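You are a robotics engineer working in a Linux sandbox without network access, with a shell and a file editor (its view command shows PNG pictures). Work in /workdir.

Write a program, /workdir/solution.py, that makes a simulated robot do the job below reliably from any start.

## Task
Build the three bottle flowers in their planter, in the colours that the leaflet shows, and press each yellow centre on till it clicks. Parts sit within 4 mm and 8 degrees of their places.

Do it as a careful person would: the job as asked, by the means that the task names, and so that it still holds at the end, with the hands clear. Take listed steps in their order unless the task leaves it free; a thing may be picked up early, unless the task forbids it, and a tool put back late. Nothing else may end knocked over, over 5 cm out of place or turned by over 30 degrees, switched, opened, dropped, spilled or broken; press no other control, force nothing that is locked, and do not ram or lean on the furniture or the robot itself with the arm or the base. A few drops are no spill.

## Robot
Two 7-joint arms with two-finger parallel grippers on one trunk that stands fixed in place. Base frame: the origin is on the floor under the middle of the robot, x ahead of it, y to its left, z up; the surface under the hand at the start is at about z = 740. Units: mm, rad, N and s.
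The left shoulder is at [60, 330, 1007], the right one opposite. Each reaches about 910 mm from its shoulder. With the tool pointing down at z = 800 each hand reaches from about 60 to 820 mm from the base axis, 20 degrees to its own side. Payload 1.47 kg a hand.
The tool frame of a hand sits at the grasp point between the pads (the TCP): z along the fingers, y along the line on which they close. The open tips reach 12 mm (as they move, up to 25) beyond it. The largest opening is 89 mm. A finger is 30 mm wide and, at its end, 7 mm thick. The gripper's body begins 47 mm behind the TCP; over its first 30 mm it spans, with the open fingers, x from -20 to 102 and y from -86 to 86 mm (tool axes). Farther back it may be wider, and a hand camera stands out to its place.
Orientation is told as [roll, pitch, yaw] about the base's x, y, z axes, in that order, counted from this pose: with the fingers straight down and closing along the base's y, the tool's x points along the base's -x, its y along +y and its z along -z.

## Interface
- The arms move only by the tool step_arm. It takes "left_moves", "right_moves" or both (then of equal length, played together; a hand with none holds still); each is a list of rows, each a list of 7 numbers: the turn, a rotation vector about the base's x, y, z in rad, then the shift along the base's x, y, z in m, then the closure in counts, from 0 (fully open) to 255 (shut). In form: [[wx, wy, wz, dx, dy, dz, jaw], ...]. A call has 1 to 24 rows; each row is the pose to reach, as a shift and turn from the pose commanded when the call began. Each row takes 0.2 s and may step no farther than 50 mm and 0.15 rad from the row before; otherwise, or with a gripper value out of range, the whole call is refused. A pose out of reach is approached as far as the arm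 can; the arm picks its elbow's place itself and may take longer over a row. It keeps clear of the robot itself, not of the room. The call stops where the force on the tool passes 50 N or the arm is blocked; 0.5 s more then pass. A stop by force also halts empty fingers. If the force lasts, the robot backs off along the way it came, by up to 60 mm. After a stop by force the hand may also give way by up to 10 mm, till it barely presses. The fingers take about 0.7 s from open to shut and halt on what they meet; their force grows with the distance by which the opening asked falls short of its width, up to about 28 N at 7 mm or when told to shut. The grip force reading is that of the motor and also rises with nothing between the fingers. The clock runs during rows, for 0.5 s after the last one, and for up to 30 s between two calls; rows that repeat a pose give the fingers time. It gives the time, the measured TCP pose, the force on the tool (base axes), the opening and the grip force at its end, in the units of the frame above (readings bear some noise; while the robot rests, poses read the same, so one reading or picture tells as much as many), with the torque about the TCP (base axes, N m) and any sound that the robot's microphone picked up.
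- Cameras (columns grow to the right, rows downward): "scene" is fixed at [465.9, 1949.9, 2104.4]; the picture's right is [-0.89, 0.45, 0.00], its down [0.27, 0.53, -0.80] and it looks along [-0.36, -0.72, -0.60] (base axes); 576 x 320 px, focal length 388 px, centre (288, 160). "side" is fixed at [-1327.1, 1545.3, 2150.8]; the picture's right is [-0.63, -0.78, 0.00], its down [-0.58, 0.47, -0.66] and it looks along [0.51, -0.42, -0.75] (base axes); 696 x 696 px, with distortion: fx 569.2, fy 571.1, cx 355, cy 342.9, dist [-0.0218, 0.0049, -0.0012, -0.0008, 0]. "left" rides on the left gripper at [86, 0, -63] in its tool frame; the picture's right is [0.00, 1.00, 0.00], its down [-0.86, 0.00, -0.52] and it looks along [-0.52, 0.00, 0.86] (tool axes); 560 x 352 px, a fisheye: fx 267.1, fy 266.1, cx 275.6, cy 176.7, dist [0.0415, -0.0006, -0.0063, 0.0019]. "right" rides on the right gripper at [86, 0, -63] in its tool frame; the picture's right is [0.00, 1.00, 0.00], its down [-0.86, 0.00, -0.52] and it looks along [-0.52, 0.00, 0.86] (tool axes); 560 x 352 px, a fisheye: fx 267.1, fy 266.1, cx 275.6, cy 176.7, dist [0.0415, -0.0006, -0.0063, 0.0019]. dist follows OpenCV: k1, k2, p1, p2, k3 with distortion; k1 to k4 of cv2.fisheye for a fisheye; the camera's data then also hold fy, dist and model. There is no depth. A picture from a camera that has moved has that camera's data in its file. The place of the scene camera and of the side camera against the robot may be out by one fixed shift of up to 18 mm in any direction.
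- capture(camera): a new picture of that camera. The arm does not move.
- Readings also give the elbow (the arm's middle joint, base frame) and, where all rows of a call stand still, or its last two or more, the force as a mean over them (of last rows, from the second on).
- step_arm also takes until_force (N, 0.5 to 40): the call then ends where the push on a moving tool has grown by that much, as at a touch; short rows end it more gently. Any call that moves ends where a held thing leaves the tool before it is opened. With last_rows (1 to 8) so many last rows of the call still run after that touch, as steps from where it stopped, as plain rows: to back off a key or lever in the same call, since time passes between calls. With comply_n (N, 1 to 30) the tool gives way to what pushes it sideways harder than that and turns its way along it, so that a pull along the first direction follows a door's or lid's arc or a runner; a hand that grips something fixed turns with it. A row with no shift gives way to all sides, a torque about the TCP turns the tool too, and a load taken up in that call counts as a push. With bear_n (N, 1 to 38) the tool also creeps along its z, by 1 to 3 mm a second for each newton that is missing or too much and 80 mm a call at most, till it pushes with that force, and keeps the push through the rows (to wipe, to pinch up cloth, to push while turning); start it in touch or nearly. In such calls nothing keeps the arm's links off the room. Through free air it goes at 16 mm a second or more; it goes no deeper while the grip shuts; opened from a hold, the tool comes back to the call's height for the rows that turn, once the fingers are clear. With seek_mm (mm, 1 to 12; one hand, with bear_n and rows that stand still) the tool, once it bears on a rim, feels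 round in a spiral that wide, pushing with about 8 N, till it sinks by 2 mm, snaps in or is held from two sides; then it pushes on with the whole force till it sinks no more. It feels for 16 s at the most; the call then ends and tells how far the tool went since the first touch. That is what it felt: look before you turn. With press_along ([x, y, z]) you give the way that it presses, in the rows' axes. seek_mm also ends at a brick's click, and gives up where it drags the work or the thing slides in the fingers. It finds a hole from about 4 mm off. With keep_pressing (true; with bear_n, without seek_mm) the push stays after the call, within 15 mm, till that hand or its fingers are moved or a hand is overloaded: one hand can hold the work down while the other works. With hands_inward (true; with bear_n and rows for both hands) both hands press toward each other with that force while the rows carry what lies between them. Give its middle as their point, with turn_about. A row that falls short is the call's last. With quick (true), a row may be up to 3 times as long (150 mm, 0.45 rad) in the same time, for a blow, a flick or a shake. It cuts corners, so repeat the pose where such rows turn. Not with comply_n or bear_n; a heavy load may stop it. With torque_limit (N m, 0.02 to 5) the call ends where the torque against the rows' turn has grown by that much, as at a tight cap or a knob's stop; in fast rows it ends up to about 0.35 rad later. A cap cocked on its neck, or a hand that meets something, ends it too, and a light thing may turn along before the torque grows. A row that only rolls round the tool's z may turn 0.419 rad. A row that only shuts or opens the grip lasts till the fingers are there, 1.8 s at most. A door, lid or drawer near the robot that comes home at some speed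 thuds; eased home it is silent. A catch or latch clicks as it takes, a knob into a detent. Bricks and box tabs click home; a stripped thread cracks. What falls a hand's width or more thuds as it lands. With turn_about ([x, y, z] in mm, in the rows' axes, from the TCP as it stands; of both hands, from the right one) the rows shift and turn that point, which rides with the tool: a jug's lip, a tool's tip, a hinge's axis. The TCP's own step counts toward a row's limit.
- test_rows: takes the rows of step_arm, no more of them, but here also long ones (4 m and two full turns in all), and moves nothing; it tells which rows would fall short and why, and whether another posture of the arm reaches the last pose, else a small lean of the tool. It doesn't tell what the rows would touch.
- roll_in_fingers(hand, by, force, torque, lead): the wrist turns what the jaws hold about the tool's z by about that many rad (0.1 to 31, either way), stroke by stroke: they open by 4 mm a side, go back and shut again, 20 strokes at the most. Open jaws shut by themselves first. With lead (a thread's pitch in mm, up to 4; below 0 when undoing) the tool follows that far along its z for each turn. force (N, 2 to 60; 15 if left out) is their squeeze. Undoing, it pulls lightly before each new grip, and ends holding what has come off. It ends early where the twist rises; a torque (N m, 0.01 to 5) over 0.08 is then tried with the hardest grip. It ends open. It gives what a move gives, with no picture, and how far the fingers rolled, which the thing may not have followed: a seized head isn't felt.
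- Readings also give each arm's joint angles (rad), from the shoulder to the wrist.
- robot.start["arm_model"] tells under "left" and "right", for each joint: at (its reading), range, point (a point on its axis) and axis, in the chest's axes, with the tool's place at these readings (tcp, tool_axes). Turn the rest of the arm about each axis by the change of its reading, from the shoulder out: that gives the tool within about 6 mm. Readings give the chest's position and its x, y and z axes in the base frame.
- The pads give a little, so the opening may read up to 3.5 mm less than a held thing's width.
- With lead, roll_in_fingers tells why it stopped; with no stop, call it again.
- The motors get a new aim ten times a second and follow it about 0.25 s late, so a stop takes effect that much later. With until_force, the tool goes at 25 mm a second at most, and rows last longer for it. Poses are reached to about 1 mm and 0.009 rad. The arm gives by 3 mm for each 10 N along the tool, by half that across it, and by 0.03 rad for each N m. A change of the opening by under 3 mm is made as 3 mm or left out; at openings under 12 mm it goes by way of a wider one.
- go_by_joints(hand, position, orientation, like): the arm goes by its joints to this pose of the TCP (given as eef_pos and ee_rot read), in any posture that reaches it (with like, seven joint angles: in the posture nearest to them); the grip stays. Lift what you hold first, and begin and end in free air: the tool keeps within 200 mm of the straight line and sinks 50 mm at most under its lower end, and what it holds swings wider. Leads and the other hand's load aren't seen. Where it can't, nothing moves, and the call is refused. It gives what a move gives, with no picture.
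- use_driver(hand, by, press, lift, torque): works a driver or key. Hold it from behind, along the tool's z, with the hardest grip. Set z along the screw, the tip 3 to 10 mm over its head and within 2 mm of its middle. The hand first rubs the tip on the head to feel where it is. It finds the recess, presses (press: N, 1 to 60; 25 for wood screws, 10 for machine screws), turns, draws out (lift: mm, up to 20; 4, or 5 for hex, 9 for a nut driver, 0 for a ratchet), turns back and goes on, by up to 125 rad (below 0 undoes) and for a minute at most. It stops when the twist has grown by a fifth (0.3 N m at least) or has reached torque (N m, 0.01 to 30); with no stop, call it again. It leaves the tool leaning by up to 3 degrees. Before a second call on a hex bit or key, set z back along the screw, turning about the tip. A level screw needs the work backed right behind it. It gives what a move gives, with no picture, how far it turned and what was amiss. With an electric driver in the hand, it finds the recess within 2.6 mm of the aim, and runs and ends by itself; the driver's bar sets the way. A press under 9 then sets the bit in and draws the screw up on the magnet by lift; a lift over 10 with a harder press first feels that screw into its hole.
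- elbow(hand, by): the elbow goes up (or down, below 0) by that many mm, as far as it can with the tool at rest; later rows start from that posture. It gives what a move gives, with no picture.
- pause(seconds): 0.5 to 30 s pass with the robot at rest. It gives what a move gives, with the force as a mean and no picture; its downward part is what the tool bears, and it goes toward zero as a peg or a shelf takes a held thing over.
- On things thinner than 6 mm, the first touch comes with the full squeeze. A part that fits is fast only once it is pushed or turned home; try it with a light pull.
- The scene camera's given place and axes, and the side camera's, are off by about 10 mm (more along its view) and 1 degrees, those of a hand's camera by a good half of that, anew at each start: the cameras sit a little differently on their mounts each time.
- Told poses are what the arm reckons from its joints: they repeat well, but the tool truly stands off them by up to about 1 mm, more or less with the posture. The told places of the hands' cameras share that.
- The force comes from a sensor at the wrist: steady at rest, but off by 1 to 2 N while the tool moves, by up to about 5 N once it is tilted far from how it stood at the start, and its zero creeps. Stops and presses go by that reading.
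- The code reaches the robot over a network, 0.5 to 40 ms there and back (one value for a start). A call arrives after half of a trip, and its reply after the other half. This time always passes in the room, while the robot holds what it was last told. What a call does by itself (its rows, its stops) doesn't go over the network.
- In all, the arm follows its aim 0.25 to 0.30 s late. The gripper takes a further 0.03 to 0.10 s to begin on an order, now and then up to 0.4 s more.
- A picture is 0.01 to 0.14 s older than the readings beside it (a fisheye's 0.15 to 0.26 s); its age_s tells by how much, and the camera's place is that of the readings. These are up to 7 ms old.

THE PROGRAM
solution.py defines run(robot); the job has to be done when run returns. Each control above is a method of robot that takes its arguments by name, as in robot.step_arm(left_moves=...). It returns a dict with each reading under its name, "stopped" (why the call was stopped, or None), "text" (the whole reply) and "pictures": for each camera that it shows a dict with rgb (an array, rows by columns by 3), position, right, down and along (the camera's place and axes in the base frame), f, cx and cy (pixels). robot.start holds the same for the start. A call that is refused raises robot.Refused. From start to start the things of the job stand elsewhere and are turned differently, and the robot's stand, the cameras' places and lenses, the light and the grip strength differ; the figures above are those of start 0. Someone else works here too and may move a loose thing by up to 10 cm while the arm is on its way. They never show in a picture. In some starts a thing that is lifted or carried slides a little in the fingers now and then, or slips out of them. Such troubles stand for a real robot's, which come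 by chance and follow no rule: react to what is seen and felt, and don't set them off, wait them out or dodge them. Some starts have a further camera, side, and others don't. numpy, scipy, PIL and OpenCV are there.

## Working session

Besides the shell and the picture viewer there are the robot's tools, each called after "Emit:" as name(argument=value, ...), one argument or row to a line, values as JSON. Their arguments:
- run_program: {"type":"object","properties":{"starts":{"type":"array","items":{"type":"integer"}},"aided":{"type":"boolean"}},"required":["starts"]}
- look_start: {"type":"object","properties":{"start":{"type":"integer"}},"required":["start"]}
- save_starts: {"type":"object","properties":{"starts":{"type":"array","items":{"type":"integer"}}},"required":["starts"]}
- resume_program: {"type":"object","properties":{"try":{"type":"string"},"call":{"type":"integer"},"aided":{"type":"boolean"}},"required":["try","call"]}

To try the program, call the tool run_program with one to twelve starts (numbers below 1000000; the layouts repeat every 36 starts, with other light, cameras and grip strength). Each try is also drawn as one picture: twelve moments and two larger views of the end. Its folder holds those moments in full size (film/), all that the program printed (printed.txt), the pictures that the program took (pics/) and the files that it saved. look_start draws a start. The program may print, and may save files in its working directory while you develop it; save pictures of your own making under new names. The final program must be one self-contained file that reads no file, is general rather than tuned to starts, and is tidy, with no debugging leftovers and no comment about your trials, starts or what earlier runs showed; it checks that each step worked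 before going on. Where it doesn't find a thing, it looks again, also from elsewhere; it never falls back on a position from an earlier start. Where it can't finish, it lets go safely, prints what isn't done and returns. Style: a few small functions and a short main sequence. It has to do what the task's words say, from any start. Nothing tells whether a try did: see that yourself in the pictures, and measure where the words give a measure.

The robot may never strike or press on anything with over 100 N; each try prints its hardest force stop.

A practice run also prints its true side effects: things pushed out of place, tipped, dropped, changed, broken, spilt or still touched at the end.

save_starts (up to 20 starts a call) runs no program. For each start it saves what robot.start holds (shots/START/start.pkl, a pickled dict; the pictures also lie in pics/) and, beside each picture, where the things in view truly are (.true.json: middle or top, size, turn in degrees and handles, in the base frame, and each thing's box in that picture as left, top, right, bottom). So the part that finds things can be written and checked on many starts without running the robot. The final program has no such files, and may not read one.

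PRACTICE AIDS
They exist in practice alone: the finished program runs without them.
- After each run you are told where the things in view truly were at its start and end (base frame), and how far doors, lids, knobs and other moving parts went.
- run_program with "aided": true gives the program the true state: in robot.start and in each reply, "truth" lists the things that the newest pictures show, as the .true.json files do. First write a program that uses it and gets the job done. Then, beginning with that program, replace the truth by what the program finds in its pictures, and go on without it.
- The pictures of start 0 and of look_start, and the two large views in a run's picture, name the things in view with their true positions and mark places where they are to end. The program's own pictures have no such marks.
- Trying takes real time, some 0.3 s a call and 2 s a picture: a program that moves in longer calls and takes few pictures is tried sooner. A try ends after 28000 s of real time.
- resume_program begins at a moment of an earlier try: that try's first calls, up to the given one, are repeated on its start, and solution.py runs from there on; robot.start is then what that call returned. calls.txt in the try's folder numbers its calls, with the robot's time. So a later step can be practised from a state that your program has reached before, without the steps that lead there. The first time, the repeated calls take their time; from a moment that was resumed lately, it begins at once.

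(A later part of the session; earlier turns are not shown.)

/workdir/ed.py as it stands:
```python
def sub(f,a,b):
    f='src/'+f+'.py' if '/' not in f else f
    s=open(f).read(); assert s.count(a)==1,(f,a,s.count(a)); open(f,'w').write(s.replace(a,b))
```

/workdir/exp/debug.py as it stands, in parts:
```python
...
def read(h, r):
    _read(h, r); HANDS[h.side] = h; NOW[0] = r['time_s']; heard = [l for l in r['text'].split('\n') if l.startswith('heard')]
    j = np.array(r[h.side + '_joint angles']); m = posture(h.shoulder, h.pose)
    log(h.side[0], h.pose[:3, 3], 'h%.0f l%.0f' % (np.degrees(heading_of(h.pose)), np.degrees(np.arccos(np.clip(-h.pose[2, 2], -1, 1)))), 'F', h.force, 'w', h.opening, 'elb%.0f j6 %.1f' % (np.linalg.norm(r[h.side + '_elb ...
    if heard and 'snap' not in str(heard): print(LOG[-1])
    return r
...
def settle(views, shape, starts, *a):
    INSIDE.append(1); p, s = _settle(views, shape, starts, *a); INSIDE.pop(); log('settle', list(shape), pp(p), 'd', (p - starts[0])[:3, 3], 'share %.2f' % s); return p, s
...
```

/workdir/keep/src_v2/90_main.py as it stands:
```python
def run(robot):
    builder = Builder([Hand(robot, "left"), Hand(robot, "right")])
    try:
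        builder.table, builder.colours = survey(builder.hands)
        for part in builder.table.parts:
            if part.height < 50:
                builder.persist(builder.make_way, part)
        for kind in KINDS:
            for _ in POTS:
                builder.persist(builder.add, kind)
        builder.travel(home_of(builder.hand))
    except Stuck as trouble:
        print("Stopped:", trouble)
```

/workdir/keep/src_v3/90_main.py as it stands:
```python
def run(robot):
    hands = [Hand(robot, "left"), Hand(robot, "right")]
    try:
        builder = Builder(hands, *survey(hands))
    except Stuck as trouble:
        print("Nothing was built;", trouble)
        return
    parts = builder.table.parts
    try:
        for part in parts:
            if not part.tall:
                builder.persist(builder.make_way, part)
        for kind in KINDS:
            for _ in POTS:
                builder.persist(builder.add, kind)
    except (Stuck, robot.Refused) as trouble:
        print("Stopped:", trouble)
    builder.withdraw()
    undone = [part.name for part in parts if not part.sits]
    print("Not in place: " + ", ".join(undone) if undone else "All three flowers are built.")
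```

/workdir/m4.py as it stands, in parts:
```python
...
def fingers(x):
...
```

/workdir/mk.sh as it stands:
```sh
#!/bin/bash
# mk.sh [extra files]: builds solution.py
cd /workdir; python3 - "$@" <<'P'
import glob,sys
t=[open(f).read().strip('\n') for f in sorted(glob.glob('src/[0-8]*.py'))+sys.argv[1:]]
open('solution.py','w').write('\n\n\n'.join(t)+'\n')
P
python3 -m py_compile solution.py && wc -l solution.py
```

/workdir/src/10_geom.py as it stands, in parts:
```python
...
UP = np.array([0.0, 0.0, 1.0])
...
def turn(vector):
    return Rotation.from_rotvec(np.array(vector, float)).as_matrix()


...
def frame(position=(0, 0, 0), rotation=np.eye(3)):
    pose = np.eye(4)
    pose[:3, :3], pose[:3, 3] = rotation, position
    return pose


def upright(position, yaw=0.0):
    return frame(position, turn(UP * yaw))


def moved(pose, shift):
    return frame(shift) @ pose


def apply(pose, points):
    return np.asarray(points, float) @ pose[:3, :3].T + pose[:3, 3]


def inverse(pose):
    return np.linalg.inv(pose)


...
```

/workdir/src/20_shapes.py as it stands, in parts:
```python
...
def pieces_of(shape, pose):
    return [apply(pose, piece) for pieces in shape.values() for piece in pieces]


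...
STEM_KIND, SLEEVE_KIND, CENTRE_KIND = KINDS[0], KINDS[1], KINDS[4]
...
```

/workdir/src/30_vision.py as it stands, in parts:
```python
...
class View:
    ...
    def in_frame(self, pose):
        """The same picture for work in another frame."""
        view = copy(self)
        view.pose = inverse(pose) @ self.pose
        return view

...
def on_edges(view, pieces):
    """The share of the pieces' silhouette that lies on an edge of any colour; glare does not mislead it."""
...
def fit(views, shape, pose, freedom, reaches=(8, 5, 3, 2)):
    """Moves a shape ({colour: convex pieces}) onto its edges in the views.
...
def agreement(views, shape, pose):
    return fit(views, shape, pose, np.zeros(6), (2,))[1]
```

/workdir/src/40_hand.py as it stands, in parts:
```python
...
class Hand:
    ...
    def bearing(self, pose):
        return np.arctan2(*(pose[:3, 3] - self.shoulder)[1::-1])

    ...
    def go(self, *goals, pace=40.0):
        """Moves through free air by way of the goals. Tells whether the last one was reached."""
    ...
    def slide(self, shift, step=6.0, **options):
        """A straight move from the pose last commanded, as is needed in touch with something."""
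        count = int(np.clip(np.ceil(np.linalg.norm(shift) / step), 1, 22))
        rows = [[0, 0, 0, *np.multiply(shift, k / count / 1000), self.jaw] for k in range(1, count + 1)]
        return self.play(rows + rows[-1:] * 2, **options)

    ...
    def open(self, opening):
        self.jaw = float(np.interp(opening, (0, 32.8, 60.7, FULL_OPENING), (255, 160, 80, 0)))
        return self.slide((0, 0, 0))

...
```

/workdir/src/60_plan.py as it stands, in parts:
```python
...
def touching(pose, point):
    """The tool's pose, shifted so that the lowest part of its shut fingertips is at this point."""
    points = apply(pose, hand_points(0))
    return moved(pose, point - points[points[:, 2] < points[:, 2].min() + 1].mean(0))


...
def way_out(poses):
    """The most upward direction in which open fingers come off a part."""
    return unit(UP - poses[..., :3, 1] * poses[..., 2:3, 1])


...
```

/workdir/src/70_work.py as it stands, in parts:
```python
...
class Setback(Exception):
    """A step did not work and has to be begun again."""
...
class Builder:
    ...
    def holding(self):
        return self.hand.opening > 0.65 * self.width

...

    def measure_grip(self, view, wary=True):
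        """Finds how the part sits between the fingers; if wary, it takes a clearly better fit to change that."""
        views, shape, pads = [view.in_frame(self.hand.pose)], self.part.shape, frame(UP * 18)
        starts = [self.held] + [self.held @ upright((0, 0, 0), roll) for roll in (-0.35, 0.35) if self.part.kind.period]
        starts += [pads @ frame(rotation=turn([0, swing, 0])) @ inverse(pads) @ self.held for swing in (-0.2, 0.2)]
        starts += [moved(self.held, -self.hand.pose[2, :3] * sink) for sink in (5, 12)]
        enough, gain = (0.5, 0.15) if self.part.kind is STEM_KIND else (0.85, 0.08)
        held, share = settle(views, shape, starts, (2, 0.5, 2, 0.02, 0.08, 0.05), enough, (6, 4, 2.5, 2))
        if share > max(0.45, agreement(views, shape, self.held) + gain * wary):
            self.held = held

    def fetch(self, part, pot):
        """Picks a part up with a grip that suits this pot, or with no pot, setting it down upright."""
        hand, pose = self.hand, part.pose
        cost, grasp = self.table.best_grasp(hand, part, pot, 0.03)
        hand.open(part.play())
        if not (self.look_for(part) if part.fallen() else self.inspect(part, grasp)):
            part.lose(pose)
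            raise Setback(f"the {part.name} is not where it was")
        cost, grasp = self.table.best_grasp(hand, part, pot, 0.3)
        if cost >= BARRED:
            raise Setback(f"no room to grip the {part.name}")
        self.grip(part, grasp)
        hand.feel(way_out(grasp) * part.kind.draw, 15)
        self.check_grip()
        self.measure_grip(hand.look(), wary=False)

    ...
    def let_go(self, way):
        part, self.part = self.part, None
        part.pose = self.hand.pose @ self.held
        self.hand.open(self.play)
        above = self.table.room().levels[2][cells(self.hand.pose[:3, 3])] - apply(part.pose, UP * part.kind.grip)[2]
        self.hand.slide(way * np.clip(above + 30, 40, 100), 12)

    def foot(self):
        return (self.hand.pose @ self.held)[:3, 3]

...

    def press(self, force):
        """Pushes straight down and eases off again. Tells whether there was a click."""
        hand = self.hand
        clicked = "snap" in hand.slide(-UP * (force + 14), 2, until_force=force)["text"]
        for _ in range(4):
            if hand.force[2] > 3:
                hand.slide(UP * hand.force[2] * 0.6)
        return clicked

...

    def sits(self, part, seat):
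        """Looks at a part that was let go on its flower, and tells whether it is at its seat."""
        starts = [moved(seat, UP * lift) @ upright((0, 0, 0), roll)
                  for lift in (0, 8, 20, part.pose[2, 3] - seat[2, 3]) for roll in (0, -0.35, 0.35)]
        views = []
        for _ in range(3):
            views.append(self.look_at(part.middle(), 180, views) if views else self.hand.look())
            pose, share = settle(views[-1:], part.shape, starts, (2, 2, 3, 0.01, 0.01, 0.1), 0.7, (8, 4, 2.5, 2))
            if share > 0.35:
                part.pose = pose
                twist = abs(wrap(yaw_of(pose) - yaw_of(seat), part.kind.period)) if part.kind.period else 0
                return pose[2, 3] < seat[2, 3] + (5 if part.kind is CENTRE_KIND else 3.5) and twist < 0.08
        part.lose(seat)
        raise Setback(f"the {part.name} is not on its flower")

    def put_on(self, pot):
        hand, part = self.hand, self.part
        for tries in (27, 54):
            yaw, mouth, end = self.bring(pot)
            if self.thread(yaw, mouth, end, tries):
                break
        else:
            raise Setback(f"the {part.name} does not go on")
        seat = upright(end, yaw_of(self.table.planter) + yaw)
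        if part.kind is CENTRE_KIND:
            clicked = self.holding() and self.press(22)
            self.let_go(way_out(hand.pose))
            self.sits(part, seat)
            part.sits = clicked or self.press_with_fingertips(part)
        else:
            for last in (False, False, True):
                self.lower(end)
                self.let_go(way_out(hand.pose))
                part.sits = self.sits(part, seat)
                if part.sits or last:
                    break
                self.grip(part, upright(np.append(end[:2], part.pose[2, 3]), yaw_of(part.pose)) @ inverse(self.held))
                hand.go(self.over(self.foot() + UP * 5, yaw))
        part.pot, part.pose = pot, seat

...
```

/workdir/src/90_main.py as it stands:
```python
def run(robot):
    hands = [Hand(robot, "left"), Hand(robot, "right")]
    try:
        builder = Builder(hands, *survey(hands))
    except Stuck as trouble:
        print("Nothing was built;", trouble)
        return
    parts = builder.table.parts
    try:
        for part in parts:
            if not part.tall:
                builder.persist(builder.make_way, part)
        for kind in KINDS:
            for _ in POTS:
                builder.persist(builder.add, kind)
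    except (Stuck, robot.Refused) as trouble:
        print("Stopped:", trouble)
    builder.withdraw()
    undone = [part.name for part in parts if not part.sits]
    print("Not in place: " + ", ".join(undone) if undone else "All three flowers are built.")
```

```bash
cd /workdir && sed -n 140,172p src/70_work.py; cat src/40_hand.py; cat ed.py
```

```text
        return part.pose is not None

    def look_for(self, part, place=None):
        """Looks from afar at a place, or closely at the part, which may lie any way up. Tells whether it shows."""
        point, distance = (part.middle(), 160 + part.height / 3) if place is None else (place, 330)
        views = self.look_about(point, distance, 3, self.table.pieces([part]))
        part.pose = find_stray(views, part)
        if part.pose is not None and part.kind is CENTRE_KIND:
            part.pose = hole_side(views, part)
        return part.pose is not None

    def search(self, part):
        """Looks for a part that was moved or dropped: first where it was last, then all over the table."""
        first = np.append(part.last_seen[:2], TABLE)
        others = box((400, 720), (-520, -180, 180, 520), (TABLE,))
        for place in [first, *sorted(others, key=lambda place: np.linalg.norm(place - first))]:
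            self.use(max(self.hands, key=lambda hand: hand.sign * place[1] + 200 * (hand is self.hand)))
            if self.look_for(part, place) and self.look_for(part):
                part.studied = True
                return
        raise Stuck(f"the {part.name} is lost")

    def find_planter_again(self):
        planter, share = find_planter(self.look_about(self.table.planter[:3, 3] + UP * 40, 380, 3, []))
        if share > 0.3:
            self.table.move_planter(planter)

    # ---- holding

    def holding(self):
        return self.hand.opening > 0.65 * self.width

    def check_grip(self):
# ---------------------------------------------------------------- a hand with its camera

CAMERA = frame((86, 0, -63), turn([0, -0.5438, 0]) @ turn(UP * np.pi / 2))


def tool_pose(position, heading=0.0, lean=0.6):
    """The fingers lean from straight down toward the heading, with the camera on that side."""
    return frame(position, turn(UP * heading) @ turn([0, -lean, 0]) @ turn(UP * np.pi) @ TOOL_DOWN)


def heading_of(pose):
    return yaw_of(pose[:3, :3] @ tool_pose((0, 0, 0), 0, 0)[:3, :3].T)


def finger_advance(opening):
    """How much farther the tips reach than when they are fully open."""
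    return np.interp(opening, (0, 15, 33, 60, 75, FULL_OPENING), (13, 13, 12, 8, 4.5, 0))


def finger_pieces(opening):
    """A generous cover of both fingers and their links, in the tool's frame."""
    y, z = opening / 2, finger_advance(opening)
    return [piece * (1, side, 1) for side in (-1, 1) for piece in (
        box((-15.5, 15.5), (y - 0.3, y + 7.8), (z - 30, z + 12.5)),
        box((-12, 12), (y, y + 14), (z - 32, z - 1)),
        np.vstack([box((-18, 18), (y, y + 17), (z - 25, z - 45)), box((-12, 12), (y + 50,), (z - 55,))]))]


class Hand:
    def __init__(self, robot, side):
        self.robot, self.side = robot, side
        self.sign = 1 if side == "left" else -1
        self.shoulder = np.array([60.0, 330.0 * self.sign, 1007.0])
        self.camera, self.balance, self.bias, self.jaw = CAMERA, np.ones(3), np.zeros(3), 0
        self.read(robot.start)

    def read(self, reply):
        self.reply = reply
        self.pose = frame(reply[self.side + "_eef_pos"] + self.bias,
                          Rotation.from_euler("xyz", reply[self.side + "_ee_rot"]).as_matrix() @ TOOL_DOWN)
        self.opening = reply[self.side + "_width"]
        self.force = np.array(reply[self.side + "_contact_force"], float)
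        return reply

    def rows(self, poses, origin):
        return [[*turn_vector(pose[:3, :3] @ origin[:3, :3].T), *(pose - origin)[:3, 3] / 1000, self.jaw]
                for pose in poses]

    def play(self, rows, **options):
        return self.read(self.robot.step_arm(**{self.side + "_moves": np.array(rows, float).tolist()}, **options))

    def bearing(self, pose):
        return np.arctan2(*(pose[:3, 3] - self.shoulder)[1::-1])

    def path(self, start, goal, pace):
        """Poses along a straight line that starts and ends gently and never winds the wrist round its back."""
        first, last = (self.bearing(pose) + wrap(heading_of(pose) - self.bearing(pose)) for pose in (start, goal))
        lean = turn(-UP * first) @ start[:3, :3]
        bend = turn_vector(turn(-UP * last) @ goal[:3, :3] @ lean.T)
        shift = (goal - start)[:3, 3]
        steps = max(np.linalg.norm(shift) / pace, np.hypot(last - first + bend[2], np.hypot(*bend[:2])) / 0.13)
        speeds = np.ones(int(steps) + 2)
        speeds[[0, -1]] = 0.5
        return [frame(start[:3, 3] + t * shift, turn(UP * (first + t * (last - first))) @ turn(t * bend) @ lean)
                for t in np.cumsum(speeds) / speeds.sum()]

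    def go(self, *goals, pace=40.0):
        """Moves through free air by way of the goals. Tells whether the last one was reached."""
        origin, poses = self.pose, []
        for start, goal in zip((self.pose, *goals), goals):
            poses += self.path(start, goal, pace) if abs(goal - start).max() > 1e-3 else []
        far = len(poses) > 3
        while poses:
            count = self.safe_rows()
            batch, poses = poses[:count] + [goals[-1]] * 2 * (len(poses) <= count), poses[count:]
            if self.play(self.rows(batch, origin))["stopped"] or not self.near(batch[-1], 6):
                self.rest()
                return False
            origin = self.pose if far and self.raise_elbow() else batch[-1]
        return True

    def safe_rows(self):
        """How many rows may be played at once: the elbow strays by up to 30 mm in each, and must not get far out."""
        return int(np.clip((560 - self.sign * self.reply[self.side + "_elbow"][1]) / 30, 2, 7))

    def swing(self, pose):
        """Goes by the joints to a pose high above the work, which also puts the elbow up and unwinds the wrist."""
        angles = Rotation.from_matrix(pose[:3, :3] @ TOOL_DOWN).as_euler("xyz")
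        try:
            self.read(self.robot.go_by_joints(hand=self.side, position=(pose[:3, 3] - self.bias).tolist(),
                                              orientation=angles.tolist(), like=posture(self.shoulder, pose)[0].tolist()))
        except self.robot.Refused:
            return False
        return True

    def raise_elbow(self):
        """Brings the elbow back up if it has swung aside, and tells whether it had."""
        sag = posture(self.shoulder, self.pose)[2] - self.reply[self.side + "_elbow"]
        if np.linalg.norm(sag) < 80:
            return False
        with suppress(self.robot.Refused):
            self.read(self.robot.elbow(hand=self.side, by=float(sag[2] + 70)))
        return True

    def near(self, pose, distance):
        return np.linalg.norm((pose - self.pose)[:3, 3]) < distance \
            and np.linalg.norm(turn_vector(pose[:3, :3] @ self.pose[:3, :3].T)) < distance / 100

    def slide(self, shift, step=6.0, **options):
        """A straight move from the pose last commanded, as is needed in touch with something."""
        count = int(np.clip(np.ceil(np.linalg.norm(shift) / step), 1, 22))
        rows = [[0, 0, 0, *np.multiply(shift, k / count / 1000), self.jaw] for k in range(1, count + 1)]
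        return self.play(rows + rows[-1:] * 2, **options)

    def feel(self, shift, force, step=5.0):
        """A straight move that ends at a touch. Tells whether it went all the way."""
        return not self.slide(shift, step, until_force=force)["stopped"]

    def rest(self):
        return self.read(self.robot.pause(seconds=0.5))

    def open(self, opening):
        self.jaw = float(np.interp(opening, (0, 32.8, 60.7, FULL_OPENING), (255, 160, 80, 0)))
        return self.slide((0, 0, 0))

    def view(self, picture, opening):
        view = View(picture, self.camera)
        hidden = cv2.dilate(silhouette(view, finger_pieces(opening)), np.ones((3, 3), np.uint8)) > 0
        return View(picture, told_tool(picture) @ self.camera, self.balance, hidden)

    def capture(self):
        """A picture; its pose is steadier than the tool's reading, which is brought in line with it."""
        picture = self.robot.capture(camera=self.side)["pictures"][self.side]
        self.pose = told_tool(picture)
        self.bias = self.pose[:3, 3] - self.reply[self.side + "_eef_pos"]
        return picture

    def look(self):
        return self.view(self.capture(), self.opening)

    def calibrate(self, place):
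        """Finds how the camera sits on its mount, and its colour cast, by turning it on the spot."""
        pictures = []
        for heading, lean in ((0, 0.5), (0.7, 0.5), (0, 0.1), (-0.7, 0.5)):
            pose = tool_pose((0, 0, 0), heading, lean)
            self.go(moved(pose, place - apply(pose, self.camera[:3, 3])))
            pictures.append(self.capture())
            if len(pictures) == 1:
                self.camera = seat_by_fingers(pictures[0], self.camera)
        self.camera = self.camera @ frame(rotation=turn(turn_by_features(pictures, self.camera)))
        still = np.median([picture["rgb"] for picture in pictures], axis=0)
        self.camera = seat_by_fingers(dict(pictures[0], rgb=still), self.camera)
        self.balance = table_balance([self.view(picture, self.opening) for picture in pictures])
        return pictures


def told_tool(picture):
    axes = np.array([picture["right"], picture["down"], picture["along"]]).T
    return frame(picture["position"], turn(turn_vector(axes))) @ inverse(CAMERA)


def seat_by_fingers(picture, camera):
    """Shifts the camera so that the open fingers lie where its picture shows them."""
    view = View(picture, camera)
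    starts = [frame(camera[:3, 2] * depth) for depth in (0, -8, 8, -16, 16)]
    fits = [fit([view], OPEN_FINGERS, start, (10, 10, 10, 0, 0, 0), (14, 8, 4, 2, 2)) for start in starts]
    return inverse(max(fits, key=lambda result: result[1])[0]) @ camera


def turn_by_features(pictures, camera):
    """The small turn of the camera with which pictures from one spot agree on where their features lie."""
    sift, spots, pairs = cv2.SIFT_create(contrastThreshold=0.015, enable_precise_upscale=True), [], []
    for picture in pictures:
        view = View(picture, camera)
        clear = 1 - cv2.dilate(silhouette(view, finger_pieces(FULL_OPENING)), np.ones((15, 15), np.uint8))
        points, marks = sift.detectAndCompute(cv2.cvtColor(picture["rgb"], cv2.COLOR_RGB2GRAY), clear)
        if len(points) > 10:
            rays = View(picture, np.eye(4)).rays([point.pt for point in points])
            spots.append((told_tool(picture) @ camera, rays, marks))
    for index, (pose, rays, marks) in enumerate(spots):
        for other, other_rays, other_marks in spots[:index]:
            good = [a for a, b in cv2.BFMatcher().knnMatch(marks, other_marks, k=2) if a.distance < 0.75 * b.distance]
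            pairs.append((pose, rays[[m.queryIdx for m in good]], other, other_rays[[m.trainIdx for m in good]]))

    def misses(spin):
        gaps = [spin * 0.1]
        for pose, rays, other, other_rays in pairs:
            rays = rays @ (pose[:3, :3] @ turn(spin)).T
            parallax = (pose - other)[:3, 3] * np.maximum(-rays[:, 2:], 0) / (pose[2, 3] - TABLE)
            gaps.append((unit(rays + parallax) - other_rays @ (other[:3, :3] @ turn(spin)).T).ravel())
        return np.concatenate(gaps)

    spin = np.zeros(3)
    for scale in (0.01, 0.003, 0.0015):
        spin = least_squares(misses, spin, loss="cauchy", f_scale=scale).x
    return spin


def table_balance(views):
    """Gains for red, green and blue that make the table top a middle grey."""
    pixels = np.mgrid[10:550:5, 10:340:5].reshape(2, -1).T
    colours = []
    for view in views:
        x, y, _ = view.at_height(pixels, TABLE).T
        near = view.sees(pixels) & (abs(x - view.pose[0, 3]) < 200) & (abs(y - view.pose[1, 3]) < 300)
        colours.append(view.picture["rgb"][pixels[near, 1], pixels[near, 0]] + 1.0)
    colours = np.concatenate(colours)
    tint = np.log(colours / colours.mean(1, keepdims=True))
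    middle = np.array([0.0, 0.0, 0.04])
    for spread in (0.15, 0.08, 0.05, 0.04):
        chosen = np.linalg.norm(tint - middle, axis=1) < spread
        middle = np.median(tint[chosen], axis=0)
    return 125 / np.median(colours[chosen].mean(1)) / np.exp(middle)

def sub(f,a,b):
    f='src/'+f+'.py' if '/' not in f else f
    s=open(f).read(); assert s.count(a)==1,(f,a,s.count(a)); open(f,'w').write(s.replace(a,b))
```

```bash
cd /workdir && cat src/20_shapes.py; grep -n "def settle" -A22 src/50_find.py; cat held_eval.py
```

```text
# ---------------------------------------------------------------- the kit, as convex pieces by colour
# Each part's frame has its origin in the middle of its foot and z along its axis.

def disc(radius, height, x=0.0, corners=24):
    angles = np.arange(corners) * 2 * np.pi / corners
    return np.stack([x + radius * np.cos(angles), radius * np.sin(angles), np.full(corners, float(height))], 1)


def rod(radius, low, high, x=0.0, corners=24):
    return np.vstack([disc(radius, low, x, corners), disc(radius, high, x, corners)])


def box(xs, ys, zs):
    return np.array([[x, y, z] for x in xs for y in ys for z in zs], float)


def pieces_of(shape, pose):
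    return [apply(pose, piece) for pieces in shape.values() for piece in pieces]


def ring_pieces(petals, height, middle, length, width, rise):
    angles = np.linspace(-1.95, 1.95, 13)
    x = np.append(middle + length * np.cos(angles), [8, 8])
    y = np.append(width * np.sin(angles), [3.9, -3.9])
    petal = np.stack([x, y, np.polyval(rise[1:], x - 8) + rise[0] * y * y], 1)
    return [rod(9, 0, height)] + [petal @ turn(UP * k * 2 * np.pi / petals).T for k in range(petals)]


def leaf(root, tip, low, high):
    return np.array([[root + (tip - root) * t, side * width, low + (high - low) * t - 14 * t * (1 - t)]
                     for t, width in zip(np.linspace(0, 1, 6), (2.7, 7.3, 9.1, 8.2, 5.0, 0.2)) for side in (-1, 1)])


def finger_slab(half_width, tip, ys):
    angles = np.linspace(0, np.pi / 2, 4)
    edge = [(side * (half_width - 3 + 3 * np.cos(a)), tip - 3 + 3 * np.sin(a)) for side in (-1, 1) for a in angles]
    return np.array([[x, y, z] for x, z in edge + [(-half_width, -8), (half_width, -8)] for y in ys])


POTS = [(94.0, 46.0), (0.0, 80.0), (-94.0, 60.0)]  # place along the planter and height, from the white dot's end
PLANTER = {"soil": [disc(25.3, height, x, 32) for x, height in POTS],
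           "clay": [box((-124.5, 124.5), (-34.7, 34.7), (0, 15))]
           + [piece for x, height in POTS for piece in (rod(31, height - 10, height, x, 32), rod(27, 15, height - 10, x))]}
STEM = {"green": [rod(3.78, 0, 138.3, corners=16)], "yellow": [rod(3.78, 138.3, 154, corners=16)]}
STEM_TIP = {"yellow": STEM["yellow"]}
POT_TOP = {"soil": [disc(25.3, 0, corners=32)], "dark": [disc(4.2, 0)]}
SLEEVE = {"green": [rod(6.5, 0, 76, corners=16), leaf(6, 39.5, 8.8, 38.7), leaf(-6, -37.6, 22, 47.6)]}
CENTRE = {"yellow": [np.vstack([rod(13.25, 0, 12.5), disc(12.1, 14)])]}
LARGE_RING = ring_pieces(6, 19, 28.7, 12.3, 13.9, (0.0117, 0.0007, 0.38, -0.3))
SMALL_RING = ring_pieces(5, 18, 21.4, 8.5, 11.0, (0.0192, 0.0159, 0.18, 1.4))
OPEN_FINGERS = {"dark": [finger_slab(half_width, tip, side * np.array(ys)) for side in (-1, 1)
                         for half_width, tip, ys in ((14.7, 10.6, (44.45, 46.45)), (15, 12, (46.45, 51.8)))]}

SHEET = frame((0, 0, 4), turn([0, 0.524, 0]))  # the leaflet's frame lies in the middle of its foot, x toward its back
LEAFLET = {"white": [apply(SHEET, box((0,), (-211, 211), (0, 301)))]}
EASEL = [box((x, x + 10), (-214, 214), (0, min(x + 16, 306 - x, 156) * 1.73)) for x in range(-3, 305, 10)]
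RACK_BAR, SLEEVE_PEG = box((-101, 101), (-13, 13), (0, 26)), rod(4, 0, 26)
PLANTER_TO_WALL, RACK_TO_WALL = 735, 340  # the table's right end stands against a wall, at least so far off
RING_PEGS = [rod(4, 0, 22) + (x, y, 0) for x in (-93, 0, 93) for y in (-55, 73)]
PRINTED_RINGS = {"large ring": [(120, 58), (151.5, 72), (183, 71)],  # across and up the sheet, pot by pot
                 "small ring": [(120, 77), (151.5, 92), (183, 91)]}


@dataclass(eq=False)
class Kind:
    """A kind of part. Heights on a flower count from the top of its pot."""
    name: str
    colours: tuple
    pieces: object
    width: float    # between the fingers
    play: float     # how far they open round it
    grip: float     # how far above its foot the fingers end
    draw: float     # how far it is lifted to come clear of what it stands in
    mouth: float    # height of its foot as it begins to slide on
    seat: float     # height of its foot at the end
    period: float   # the turn after which it looks the same; 0 if it is round
    yaw: float      # its turn against the planter in the leaflet

    def shape(self, colour):
        return self.pieces if isinstance(self.pieces, dict) else {colour: self.pieces}


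KINDS = [Kind("stem", ("green",) * 3, STEM, 7.5, 21.5, 106, 40, 0, -30, 0, 0),
         Kind("sleeve", ("green",) * 3, SLEEVE, 13, 27, 60, 35, 124, 0, 2 * np.pi, 0.44),
         Kind("large ring", ("red", "pink", "purple"), LARGE_RING, 18, 27, 8.5, 30, 124, 76, np.pi / 3, 0),
         Kind("small ring", ("blue", "white", "orange"), SMALL_RING, 18, 27, 9, 30, 124, 95, np.pi / 2.5, 0.52),
         Kind("centre", ("yellow",) * 3, CENTRE, 26.5, 40.5, 2.5, 30, 124, 114, 0, 0)]
STEM_KIND, SLEEVE_KIND, CENTRE_KIND = KINDS[0], KINDS[1], KINDS[4]


class Part:
    def __init__(self, kind, colour):
        self.kind, self.colour, self.shape = kind, colour, kind.shape(colour)
        self.name = f"{colour} {kind.name}"
        self.corners = np.concatenate(pieces_of(self.shape, frame()))
        self.height = self.corners[:, 2].max()
        self.radius = np.hypot(*self.corners[:, :2].T).max()
        self.tall = self.height > 50
        self.skin = np.vstack([self.corners[::3], (self.corners[::3] + self.corners[::3].mean(0)) / 2])
        self.pose = self.last_seen = self.pot = None
        self.sits, self.studied, self.misses = False, False, []

    def middle(self, pose=None):
        return apply(self.pose if pose is None else pose, UP * self.height / 2)

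    def lose(self, pose):
        self.pose, self.last_seen = None, self.middle(pose)

    def fallen(self):
        return self.pose is not None and tilt_of(self.pose) > 0.9

    def width(self):
        """What the fingers close on: a fallen ring is taken by the tips of its petals."""
        return 1.95 * self.radius if self.fallen() and not self.tall else self.kind.width

    def play(self):
        """How far the fingers open round it."""
        return min(self.width() + 14, FULL_OPENING) if self.fallen() else self.kind.play
50:def settle(views, shape, starts, freedom, enough=0.8, reaches=(10, 6, 4, 2.5, 2)):
51-    """The best of the fits from these starts, the likeliest of which come first."""
52-    best = starts[0], 0.0
53-    for start in starts:
54-        result = fit(views, shape, start, freedom, reaches)
55-        if result[1] > best[1] + 0.02:
56-            best = result
57-        if best[1] > enough:
58-            break
59-    return best
60-
61-
62-def find_planter(views):
63-    guess = oblong(plan_map(views, "clay", TABLE + 13), 70, 250, np.arange(0, np.pi, 0.1))
64-    starts = [guess @ upright((0, 0, 0), yaw) for yaw in (-np.pi / 2, np.pi / 2)]
65-    return settle(best_views(views, guess[:3, 3], 6), PLANTER, starts, (15, 15, 2, 0, 0, 0.1), 1)
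66-
67-
68-def find_leaflet(views, planter):
69-    behind = (GRID[..., 0] > planter[0, 3]) & (abs(GRID[..., 1] - planter[1, 3]) < 300)
70-    guess = oblong(plan_map(views, "white", TABLE + 3), 20, 420, np.arange(-0.6, 0.6, 0.04), behind)
71-    return fit(views, LEAFLET, guess @ frame((-10, 0, 0)), (15, 15, 0, 0, 0, 0.05), (10, 6, 4, 2))
72-
from dev import *
import re
FREE=(2, 0.5, 2, 0.02, 0.08, 0.05); RE=(6,4,2.5,2)
def starts_of(part,held,tool):
    pads=frame(UP*18)
    st=[held]+[held@upright((0,0,0),r) for r in (-.35,.35) if part.kind.period]
    st+=[pads@frame(rotation=turn([0,s,0]))@inverse(pads)@held for s in (-.2,.2)]
    return st+[moved(held,-tool[2,:3]*s) for s in (5,12)]
def sequences(run):
    V=load(run); L=open(f'runs/{run}/log.txt').read().split('\n'); out=[]; part=None
    for i,l in enumerate(L):
        m=re.search(r'fetch (\w+) (stem|sleeve|large ring|small ring|centre)',l)
        if m: part=Part([k for k in KINDS if k.name==m[2]][0],m[1])
        m=re.search(r'pic (\d+)',l)
        if m and part is not None:
            v=V[int(m[1])]; v.n=int(m[1])
            if v.name.endswith('fetch') and 'settle' in L[i+1]:
                g=re.findall(r'\[([-\d. ]+)\]',L[i+1]); p,a=[np.array(x.split(),float) for x in g[:2]]
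                if len(a)<3: continue
                R=turn([0,np.arctan2(a[0],a[2]),0]); h=v.in_frame(v.tool); per=part.kind.period
                held,s=settle([h],part.shape,[frame(p,R@turn(UP*r)) for r in (np.arange(0,per,.2) if per else [0])],(.5,.5,.5,.02,.04,.1),1,RE)
                out.append((part,held,[v]))
            elif (v.name.endswith('bring') or v.name.endswith('thread')) and out: out[-1][2].append(v)
    return out
if __name__=='__main__':
  for run in sys.argv[1:]:
    rows=[]
    for part,held,vs in sequences(run):
        for v in vs[1:]:
            h=v.in_frame(v.tool); new,s=settle([h],part.shape,starts_of(part,held,v.tool),FREE,.85,RE); old=agreement([h],part.shape,held)
            e0,e1=(on_edges(h,pieces_of(part.shape,x)) for x in (held,new)); d=(new-held)[:3,3]; px=abs(h.project(apply(new,part.corners))-h.project(apply(held,part.corners))).max()
            rows.append((e1-e0,e0))
            if s>max(.45,old+.08) and np.linalg.norm(d)>1.5 or e1>e0+.08: print(run,v.n,part.name,'d',d.round(1),'px %.1f share %.2f>%.2f edges %.2f>%.2f'%(px,old,s,e0,e1),flush=True)
    print(run,len(rows),'edges old pct',np.percentile(np.array(rows)[:,1],(0,10,50)))
```

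```bash
cd /workdir && ls runs | tail -12; for s in 56 57 60; do grep -n -B5 -A6 " press" runs/019_start$s/log.txt | cut -c1-170 | head -42; echo; done
```

```text
018_start105
018_start106
018_start107
018_start108
018_start109
019_start56
019_start57
019_start58
019_start59
019_start60
019_start61
019_start62
764-  776 . . . r [444.2  44.6 968.2] h3 l45 F [-3.  -1.   4.7] w 26.7 elb4 j6 0.6 
765-  778 . . . r [443.7  44.6 967.9] h3 l45 F [-2.6 -1.   7.1] w 26.7 elb4 j6 0.6 
766-  779 . . . r [443.5  43.2 972.3] h3 l45 F [-2.6 -0.8  0.8] w 26.7 elb6 j6 0.6 
767-  780 . . . r [442.3  43.  975.7] h3 l45 F [-2.5 -0.9  1. ] w 26.7 elb8 j6 0.6 
768-  784 . . . r [441.7  42.9 967.6] h3 l45 F [-2.9 -1.1  4.1] w 26.7 elb5 j6 0.6 
769:  784 . . press 22
770-  788 . . . r [443.6  45.8 950.4] h2 l47 F [-3.5 -2.   3.6] w 26.4 elb5 j6 0.6 TOUCH heard: snap
771-  789 . . . r [443.8  45.8 951.4] h3 l46 F [-3.3 -2.2  0.6] w 26.4 elb4 j6 0.6 
772-  789 . . let_go
773-  790 . . . r [443.6  46.6 952.1] h2 l47 F [-2.9 -1.   2.4] w 41.2 elb3 j6 0.6 
774-  792 . . . r [ 443.5   45.3 1000.8] h2 l47 F [-2.9 -0.8  1. ] w 41.2 elb16 j6 0.6 
775-  792 . . sits yellow centre
--
815-  829 . . . pic 110
816-  829 . . . settle ['yellow'] [-12.5  -0.4  25.8] ax[ 0.7  0.  -0.7] yaw 115 d [-1.  -0.  -1.6] share 0.82
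817-  829 . . . fit ['yellow'] [-11.5  -0.4  27.4] ax[ 0.6  0.  -0.8] yaw 115 d [0. 0. 0.] share 0.76
818-  830 . . . r [444.1 134.2 958.4] h88 l33 F [-0.6 -0.5  0.1] w 26.7 elb6 j6 0.6 
819-  834 . . . r [444.4 134.1 947. ] h88 l33 F [-0.7 -0.5  0. ] w 26.7 elb6 j6 0.6 
820:  834 . . press 22
821-  837 . . . r [446.8 136.3 938.2] h88 l34 F [-2.2 -1.   0.9] w 26.7 elb5 j6 0.6 TOUCH heard: snap
822-  837 . . let_go
823-  839 . . . r [447.3 137.  938. ] h88 l34 F [-0.9 -0.6  0.2] w 40.3 elb5 j6 0.6 
824-  841 . . . r [447.2 136.  981.2] h88 l34 F [-0.5 -0.8  0. ] w 40.3 elb4 j6 0.7 
825-  841 . . sits yellow centre
826-  841 . . . pic 111
--
869-  881 . . . pic 117
870-  881 . . . settle ['yellow'] [-9.2 -0.4 29.4] ax[ 0.3  0.  -1. ] yaw -154 d [-0.4 -0.   0.5] share 0.87
871-  881 . . . fit ['yellow'] [-8.8 -0.3 28.9] ax[ 0.3  0.  -0.9] yaw -155 d [0. 0. 0.] share 0.83
872-  883 . . . l [457.5 -49.9 945.4] h-20 l17 F [-0.5  0.3  0.4] w 26.7 elb23 j6 0.7 
873-  886 . . . l [457.8 -49.3 934.4] h-20 l17 F [-0.4  0.3  0.5] w 26.7 elb27 j6 0.7 
874:  886 . . press 22
875-  890 . . . l [462.3 -53.  926.9] h-20 l19 F [-0.9  1.2  1.3] w 26.7 elb29 j6 0.6 TOUCH heard: snap
876-  890 . . let_go
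877-  891 . . . l [462.3 -53.  926.9] h-20 l19 F [-0.4  0.2  0.3] w 40.3 elb29 j6 0.6 
878-  893 . . . l [462.1 -52.8 968.7] h-20 l19 F [-0.4  0.2  0.2] w 40.3 elb18 j6 0.7 
879-  893 . . sits yellow centre
880-  893 . . . pic 118

782-  803 . . . pic 109
783-  803 . . . settle ['yellow'] [-10.9   0.1  30.1] ax[ 0.5 -0.  -0.9] yaw -103 d [4.2 0.1 0.7] share 0.70
784-  803 . . . fit ['yellow'] [-15.1  -0.   29.4] ax[ 0.7 -0.  -0.7] yaw -102 d [0. 0. 0.] share 0.50
785-  805 . . . r [632.9   3.8 981.7] h11 l27 F [-1.2  2.2  1.6] w 26.4 elb20 j6 0.7 
786-  808 . . . r [632.8   3.  970.8] h11 l27 F [-1.   1.8  1.8] w 26.4 elb20 j6 0.7 
787:  808 . . press 22
788-  813 . . . r [637.1   4.4 958.7] h11 l29 F [-2.   1.5  2.7] w 26.4 elb19 j6 0.6 TOUCH heard: snap
789-  813 . . let_go
790-  814 . . . r [637.6   4.7 958.6] h11 l29 F [-1.4  2.3  1.4] w 40.4 elb19 j6 0.6 
791-  816 . . . r [ 637.4    4.6 1003.9] h11 l29 F [-1.3  2.2  1.6] w 40.4 elb19 j6 0.7 
792-  816 . . sits yellow centre
793-  816 . . . pic 110
--
835-  857 . . . pic 116
836-  857 . . . settle ['yellow'] [-8.4 -0.6 31.4] ax[ 0.1  0.  -1. ] yaw 162 d [-0.4 -0.1  0.4] share 0.84
837-  857 . . . fit ['yellow'] [-8.  -0.5 31. ] ax[ 0.1  0.  -1. ] yaw 156 d [0. 0. 0.] share 0.83
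838-  858 . . . l [644.5  99.4 960.7] h29 l5 F [ 0.1 -0.6 -0.6] w 27.6 elb21 j6 1.2 
839-  862 . . . l [644.4 100.1 950.5] h29 l5 F [ 0.  -0.6 -0.2] w 27.6 elb22 j6 1.2 
840:  862 . . press 22
841-  866 . . . l [648.1  98.6 931.1] h29 l5 F [-0.3  0.9 18.9] w 26.8 elb22 j6 1.1  heard: snap
842-  868 . . . l [646.4  98.9 931.2] h29 l5 F [ 0.9 -0.3  7. ] w 26.8 elb22 j6 1.1 
843-  869 . . . l [645.2  99.5 931.5] h29 l5 F [ 1.4 -0.8  2.4] w 26.8 elb21 j6 1.1 
844-  869 . . let_go
845-  870 . . . l [644.9  99.4 931.8] h29 l5 F [0.5 0.  2.8] w 40.4 elb22 j6 1.1 
846-  872 . . . l [644.   99.8 982.8] h29 l4 F [ 0.  -0.5 -0.6] w 40.8 elb20 j6 1.3 
--
887-  909 . . . pic 123
888-  909 . . . settle ['yellow'] [-7.4  0.  28.4] ax[ 0.1  0.  -1. ] yaw -113 d [-0.1  0.2  0.4] share 0.61
889-  909 . . . fit ['yellow'] [-7.2 -0.2 28. ] ax[ 0.1  0.  -1. ] yaw -112 d [0. 0. 0.] share 0.55
890-  910 . . . r [639.5 -93.8 943.6] h-37 l6 F [-1.   1.6 -0.1] w 26.8 elb15 j6 1.2 
891-  914 . . . r [639.4 -93.6 934. ] h-37 l6 F [-0.7  1.6  2. ] w 26.8 elb14 j6 1.1 
892:  914 . . press 22
893-  918 . . . r [644.4 -92.2 925.8] h-38 l6 F [-1.8  0.2  2.4] w 26.4 elb18 j6 1.1 TOUCH heard: snap
894-  918 . . let_go
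895-  919 . . . r [645.1 -92.  925.3] h-38 l6 F [-0.9  1.5  0.5] w 40.4 elb18 j6 1.1 
896-  921 . . . r [644.6 -92.3 967. ] h-38 l6 F [-1.2  1.3  0.3] w 40.4 elb17 j6 1.2 
897-  921 . . sits yellow centre
898-  921 . . . pic 124

771-  791 . . . pic 111
772-  791 . . . settle ['yellow'] [-11.    0.6  27. ] ax[ 0.5 -0.  -0.9] yaw 86 d [ 0.2  0.2 -0.5] share 0.87
773-  791 . . . fit ['yellow'] [-11.2   0.4  27.5] ax[ 0.5 -0.  -0.9] yaw 87 d [0. 0. 0.] share 0.78
774-  792 . . . r [520.7 109.6 957.6] h88 l26 F [ 0.3  0.5 -0.7] w 27.5 elb32 j6 0.8 
775-  796 . . . r [521.1 109.7 948. ] h88 l26 F [ 0.1 -0.1 -0.3] w 27.5 elb33 j6 0.8 
776:  796 . . press 22
777-  800 . . . r [525.  112.6 931.5] h88 l28 F [-0.1  0.1  1.4] w 26.7 elb36 j6 0.7 TOUCH heard: snap
778-  800 . . let_go
779-  801 . . . r [525.9 112.5 932.3] h88 l28 F [0.  0.1 2.3] w 40.5 elb36 j6 0.7 
780-  803 . . . r [525.2 112.6 981.5] h88 l28 F [ 0.   0.  -0.7] w 40.5 elb31 j6 0.8 
781-  803 . . sits yellow centre
782-  803 . . . pic 112
--
818-  834 . . . pic 118
819-  834 . . . settle ['yellow'] [-7.9 -0.2 28.1] ax[ 0.3  0.  -1. ] yaw 85 d [0.2 0.  0.2] share 0.91
820-  834 . . . fit ['yellow'] [-8.1 -0.2 27.9] ax[ 0.3  0.  -1. ] yaw 85 d [0. 0. 0.] share 0.85
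821-  835 . . . r [537.5 -76.8 944.8] h83 l17 F [ 0.  -0.2 -0.2] w 26.7 elb11 j6 0.9 
822-  839 . . . r [537.6 -76.9 933.7] h83 l17 F [ 0.1 -0.1 -0.1] w 26.7 elb12 j6 0.8 
823:  839 . . press 22
824-  842 . . . r [541.8 -75.1 927.8] h83 l17 F [-1.4 -0.9  1.1] w 26.7 elb14 j6 0.8 TOUCH heard: snap
825-  842 . . let_go
826-  843 . . . r [542.7 -75.1 927.8] h83 l17 F [ 0.  -0.1 -0.5] w 40.5 elb13 j6 0.8 
827-  845 . . . r [541.5 -74.8 969.7] h83 l17 F [-0.4  0.1 -0.3] w 40.5 elb10 j6 0.9 
828-  845 . . sits yellow centre
829-  845 . . . pic 119
--
865-  873 . . . pic 125
866-  873 . . . settle ['yellow'] [-9.3 -0.3 29. ] ax[ 0.3  0.  -1. ] yaw 151 d [0.1 0.1 0. ] share 0.75
867-  873 . . . fit ['yellow'] [-9.4 -0.3 29. ] ax[ 0.3  0.  -1. ] yaw 151 d [0. 0. 0.] share 0.73
868-  874 . . . r [529.4  19.4 980.4] h47 l17 F [0.2 0.2 0. ] w 26.7 elb11 j6 0.8 
869-  878 . . . r [529.4  18.9 969.4] h47 l17 F [ 0.   0.  -0.3] w 26.7 elb12 j6 0.8 
870:  878 . . press 22
871-  882 . . . r [533.2  22.6 961.7] h47 l19 F [-0.6 -0.2  0.7] w 26.5 elb13 j6 0.7 TOUCH heard: snap
872-  882 . . let_go
873-  883 . . . r [534.1  22.3 961.8] h47 l19 F [ 0.  -0.2 -0.3] w 40.5 elb12 j6 0.7 
874-  885 . . . r [ 533.6   22.5 1003.6] h47 l19 F [ 0.2  0.3 -0.1] w 40.5 elb10 j6 0.8 
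875-  885 . . sits yellow centre
876-  885 . . . pic 126
```

```bash
cd /workdir && python3 - <<'P'
from ed import sub
s=open('src/70_work.py').read()
a=s.index('    def measure_grip'); b=s.index('    def fetch')
s=s[:a]+'''    def measure_grip(self, view, wary=True):
        """Finds how the part sits between the fingers. A big change, or if wary any, takes a clearly better fit."""
        view, shape, pads = view.in_frame(self.hand.pose), self.part.shape, frame(UP * 18)
        freedom, reaches = (2, 0.5, 2, 0.02, 0.08, 0.05), (6, 4, 2.5, 2)
        if not wary:
            held, share = fit([view], shape, self.held, freedom, reaches)
            self.held = held if share > 0.45 else self.held
        starts = [self.held] + [self.held @ upright((0, 0, 0), roll) for roll in (-0.35, 0.35) if self.part.kind.period]
        starts += [pads @ frame(rotation=turn([0, swing, 0])) @ inverse(pads) @ self.held for swing in (-0.2, 0.2)]
        starts += [moved(self.held, -self.hand.pose[2, :3] * sink) for sink in (5, 12)]
        enough, gain = (0.5, 0.15) if self.part.kind is STEM_KIND else (0.85, 0.08)
        held, share = settle([view], shape, starts, freedom, enough, reaches)
        before, after = (on_edges(view, pieces_of(shape, pose)) for pose in (self.held, held))
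        if share > max(0.45, agreement([view], shape, self.held) + gain) and after > before + 0.12:
            self.held = held

'''+s[b:]
a=s.index('    def press(self'); b=s.index('    def sits')
s=s[:a]+'''    def press(self, room):
        """Pushes down, harder step by step, and sinks by `room` at most. Returns whether it clicked, and the force."""
        hand, floor, pushed = self.hand, self.hand.pose[2, 3] - room, 0
        down = -UP - 0.2 * turn(UP * hand.bearing(hand.pose))[:, 0]  # under load the arm gives outward
        for step in (8, 4, *[2.5] * 12):
            clicked, pushed = "snap" in hand.slide(down * step, 2)["text"], pushed + step
            if clicked or hand.force[2] > 32 or hand.pose[2, 3] < floor:
                break
        force, sunk = hand.force[2], floor + room - hand.pose[2, 3]
        hand.slide(-down * pushed - UP * sunk, 4)
        return clicked, force

    def press_with_fingertips(self, centre):
        hand = self.hand
        hand.open(0)
        above = touching(hand.pose, apply(centre.pose, UP * (centre.height + 4)))
        clicked = hand.go(above) and self.press(16)[0]
        hand.go(moved(above, UP * 25))
        return clicked

    def press_on(self, seat):
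        """Presses the threaded centre home while it is held, and if it slides in the grip, with the fingertips."""
        hand, centre = self.hand, self.part
        clicked, force = self.press(self.foot()[2] - seat[2, 3] + 7) if self.holding() else (False, 0)
        if not clicked and force < 5 and self.holding():
            hand.slide(UP * 40)
            raise Setback("the centre has missed the stem")
        self.let_go(way_out(hand.pose))
        self.sits(centre, seat)
        return clicked or self.press_with_fingertips(centre)

'''+s[b:]
open('src/70_work.py','w').write(s)
sub('70_work','''            clicked = self.holding() and self.press(22)
            self.let_go(way_out(hand.pose))
            self.sits(part, seat)
            part.sits = clicked or self.press_with_fingertips(part)
''','''            part.sits = self.press_on(seat)
''')
P
grep -n "def touching" -A8 src/*.py; grep -n "def way_out" -A6 src/*.py; cat src/60_plan.py | head -90
```

```text
src/60_plan.py:118:def touching(pose, point):
src/60_plan.py-119-    """The tool's pose, shifted so that the lowest part of its shut fingertips is at this point."""
src/60_plan.py-120-    points = apply(pose, hand_points(0))
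src/60_plan.py-121-    return moved(pose, point - points[points[:, 2] < points[:, 2].min() + 1].mean(0))
src/60_plan.py-122-
src/60_plan.py-123-
src/60_plan.py-124-def lean_in_hand(held):
src/60_plan.py-125-    """The tool's lean when a part that is held like this stands upright."""
src/60_plan.py-126-    return np.arctan2(held[0, 2], -held[2, 2])
src/60_plan.py:142:def way_out(poses):
src/60_plan.py-143-    """The most upward direction in which open fingers come off a part."""
src/60_plan.py-144-    return unit(UP - poses[..., :3, 1] * poses[..., 2:3, 1])
src/60_plan.py-145-
src/60_plan.py-146-
src/60_plan.py-147-def turned(poses, other):
src/60_plan.py-148-    """A measure of how far poses are turned from another: 1.4 for each radian."""
# ---------------------------------------------------------------- room to move

BARRED = 100.0
MARGINS = ((1, BARRED), (2, 3.0), (4, 1.0), (8, 0.3))  # cells of room beside the hand, and the cost of lacking them


def surface(xs, ys, zs, spacing):
    axes = [np.linspace(low, high, int(np.ceil((high - low) / spacing)) + 1) for low, high in (xs, ys, zs)]
    points = box(*axes)
    return points[((points == points.min(0)) | (points == points.max(0))).any(1)]


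@lru_cache
def hand_points(opening):
    """Points on the outside of the gripper and its camera, in the tool's frame."""
    y, z = opening / 2, finger_advance(opening)
    finger = np.vstack([surface((-12, 12), (y, y + 7.3), (z - 30, z + 12), 6),
                        surface((-15, 15), (y, y + 7.3), (z - 30, z + 9), 6),
                        surface((-12, 12), (y + 7, y + 14), (z - 32, z - 1), 8),
                        surface((-20, 20), (y + 7, y + 26), (z - 45, z - 22), 9),
                        surface((-16, 16), (y + 26, y + 54), (-80, z - 38), 9)])
    return np.vstack([finger, finger * (1, -1, 1), surface((-29, 29), (-55, 55), (-95, -41), 10),
                      surface((-39, 39), (-55, 55), (-135, -95), 10), surface((-62, -39), (-24, 24), (-124, -72), 10),
                      surface((29, 114), (-27, 27), (-125, -74), 10), surface((70, 114), (-27, 27), (-74, -48), 10)])


def cells(points):
    index = np.int32((points[..., :2] - GRID[0, 0]) / CELL + 0.5)
    return index[..., 0].clip(0, GRID.shape[0] - 1), index[..., 1].clip(0, GRID.shape[1] - 1)


def round_kernel(radius):
    return cv2.getStructuringElement(cv2.MORPH_ELLIPSE, (2 * radius + 1,) * 2)


def paint(heights, pieces):
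    for piece in pieces:
        mask = np.zeros(heights.shape, np.uint8)
        cv2.fillConvexPoly(mask, cv2.convexHull(np.stack(cells(piece)[::-1], 1)), 1)
        np.maximum(heights, mask * np.float32(piece[:, 2].max()), out=heights)
    return heights


def strain(shoulder, poses):
    """The cost of tool poses to the arm: 0 if it is at ease, BARRED or more beyond its limits."""
    angles, wrist, _ = posture(shoulder, poses)
    span, aside = (np.linalg.norm((wrist - shoulder)[..., :axes], axis=-1) for axes in (3, 2))
    limits = ((span, 570, FARTHEST), (span, 270, 180), (aside, 200, 110), (angles[..., 5], 0.6, 0.22),
              (abs(angles[..., 4]), 1.1, 1.9), (abs(angles[..., 6]), 1.2, 2.7),
              (-np.sign(shoulder[1]) * poses[..., 1, 3], 150, 340))
    used = np.array([(value - easy) / (limit - easy) for value, easy, limit in limits]).clip(0)
    return (used ** 2 + BARRED * (used > 1)).sum(0)


class Room:
    """The heights of everything on the table, against which poses of a hand are weighed."""

    def __init__(self, heights):
        self.levels = [cv2.dilate(heights, round_kernel(room)) for room, _ in MARGINS]

    def crowding(self, shoulder, poses, points):
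        points = points @ np.swapaxes(poses[..., :3, :3], -1, -2) + poses[..., None, :3, 3]
        where = cells(points)
        cost = sum(price * (points[..., 2] < level[where]).any(-1) for level, (_, price) in zip(self.levels, MARGINS))
        _, wrist, elbow = posture(shoulder, poses)
        joints = [poses[..., :3, 3] - back * poses[..., :3, 2] for back in (160, 205, 247)]
        joints += [wrist + share * (elbow - wrist) for share in (0, 0.15, 0.3, 0.45, 0.6)]
        belly = np.stack(joints, -2)[..., None, :] + np.vstack([disc(40, -20, 0, 8), disc(22, -48, 0, 5)])
        gap = (belly[..., 2] - self.levels[-1][cells(belly)]).min((-1, -2), initial=np.inf)
        return cost + BARRED * (gap < 5) + ramp(gap, 35, 5)

    def cost(self, shoulder, poses, points, lifted=None, base=0):
        """The cost of tool poses, which are approached from the `lifted` ones."""
        cost = base + np.maximum(strain(shoulder, poses), strain(shoulder, poses if lifted is None else lifted))
        free = np.flatnonzero(cost < BARRED)
        for batch in np.array_split(free, len(free) // 200 + 1):
            cost.flat[batch] += self.crowding(shoulder, poses.reshape(-1, 4, 4)[batch], points)
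        return cost

    def hides(self, point, eyes):
        """For each eye, whether something stands between it and the point."""
        sight = point + (eyes - point)[:, None] * np.linspace(0.15, 1, 40)[:, None]
        return (sight[..., 2] < self.levels[2][cells(sight)]).any(1)

    def route(self, hand, goal, points, gap):
        """Goals that lead up, across and down, no higher than it takes to pass `gap` over everything.

        Also tells whether the arm can follow them.
        """
        best = np.inf, None, False
```

```bash
cd /workdir && python3 - <<'P'
from ed import sub
sub('70_work','''        hand.slide(-down * pushed - UP * sunk, 4)
        return clicked, force
''','''        return "snap" in hand.slide(-down * pushed - UP * sunk, 4)["text"] or clicked, force
''')
sub('70_work','''        self.sits(centre, seat)
        return clicked or self.press_with_fingertips(centre)
''','''        self.sits(centre, seat)
        for _ in range(2):
            if not clicked:
                clicked = self.press_with_fingertips(centre)
                self.sits(centre, seat)
        return clicked
''')
P
cat > exp/weak.py <<'P'
_press = Builder.press; PRESSES = []
def press(b, room):
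    if b.part is not None:
        PRESSES.append(1)
        if len(PRESSES) == 2:
            b.hand.slide(-UP * 2); return False, 10
    return _press(b, room)
Builder.press = press
P
./mk.sh src/90_main.py exp/debug.py exp/weak.py
```

```text
1719 solution.py
```

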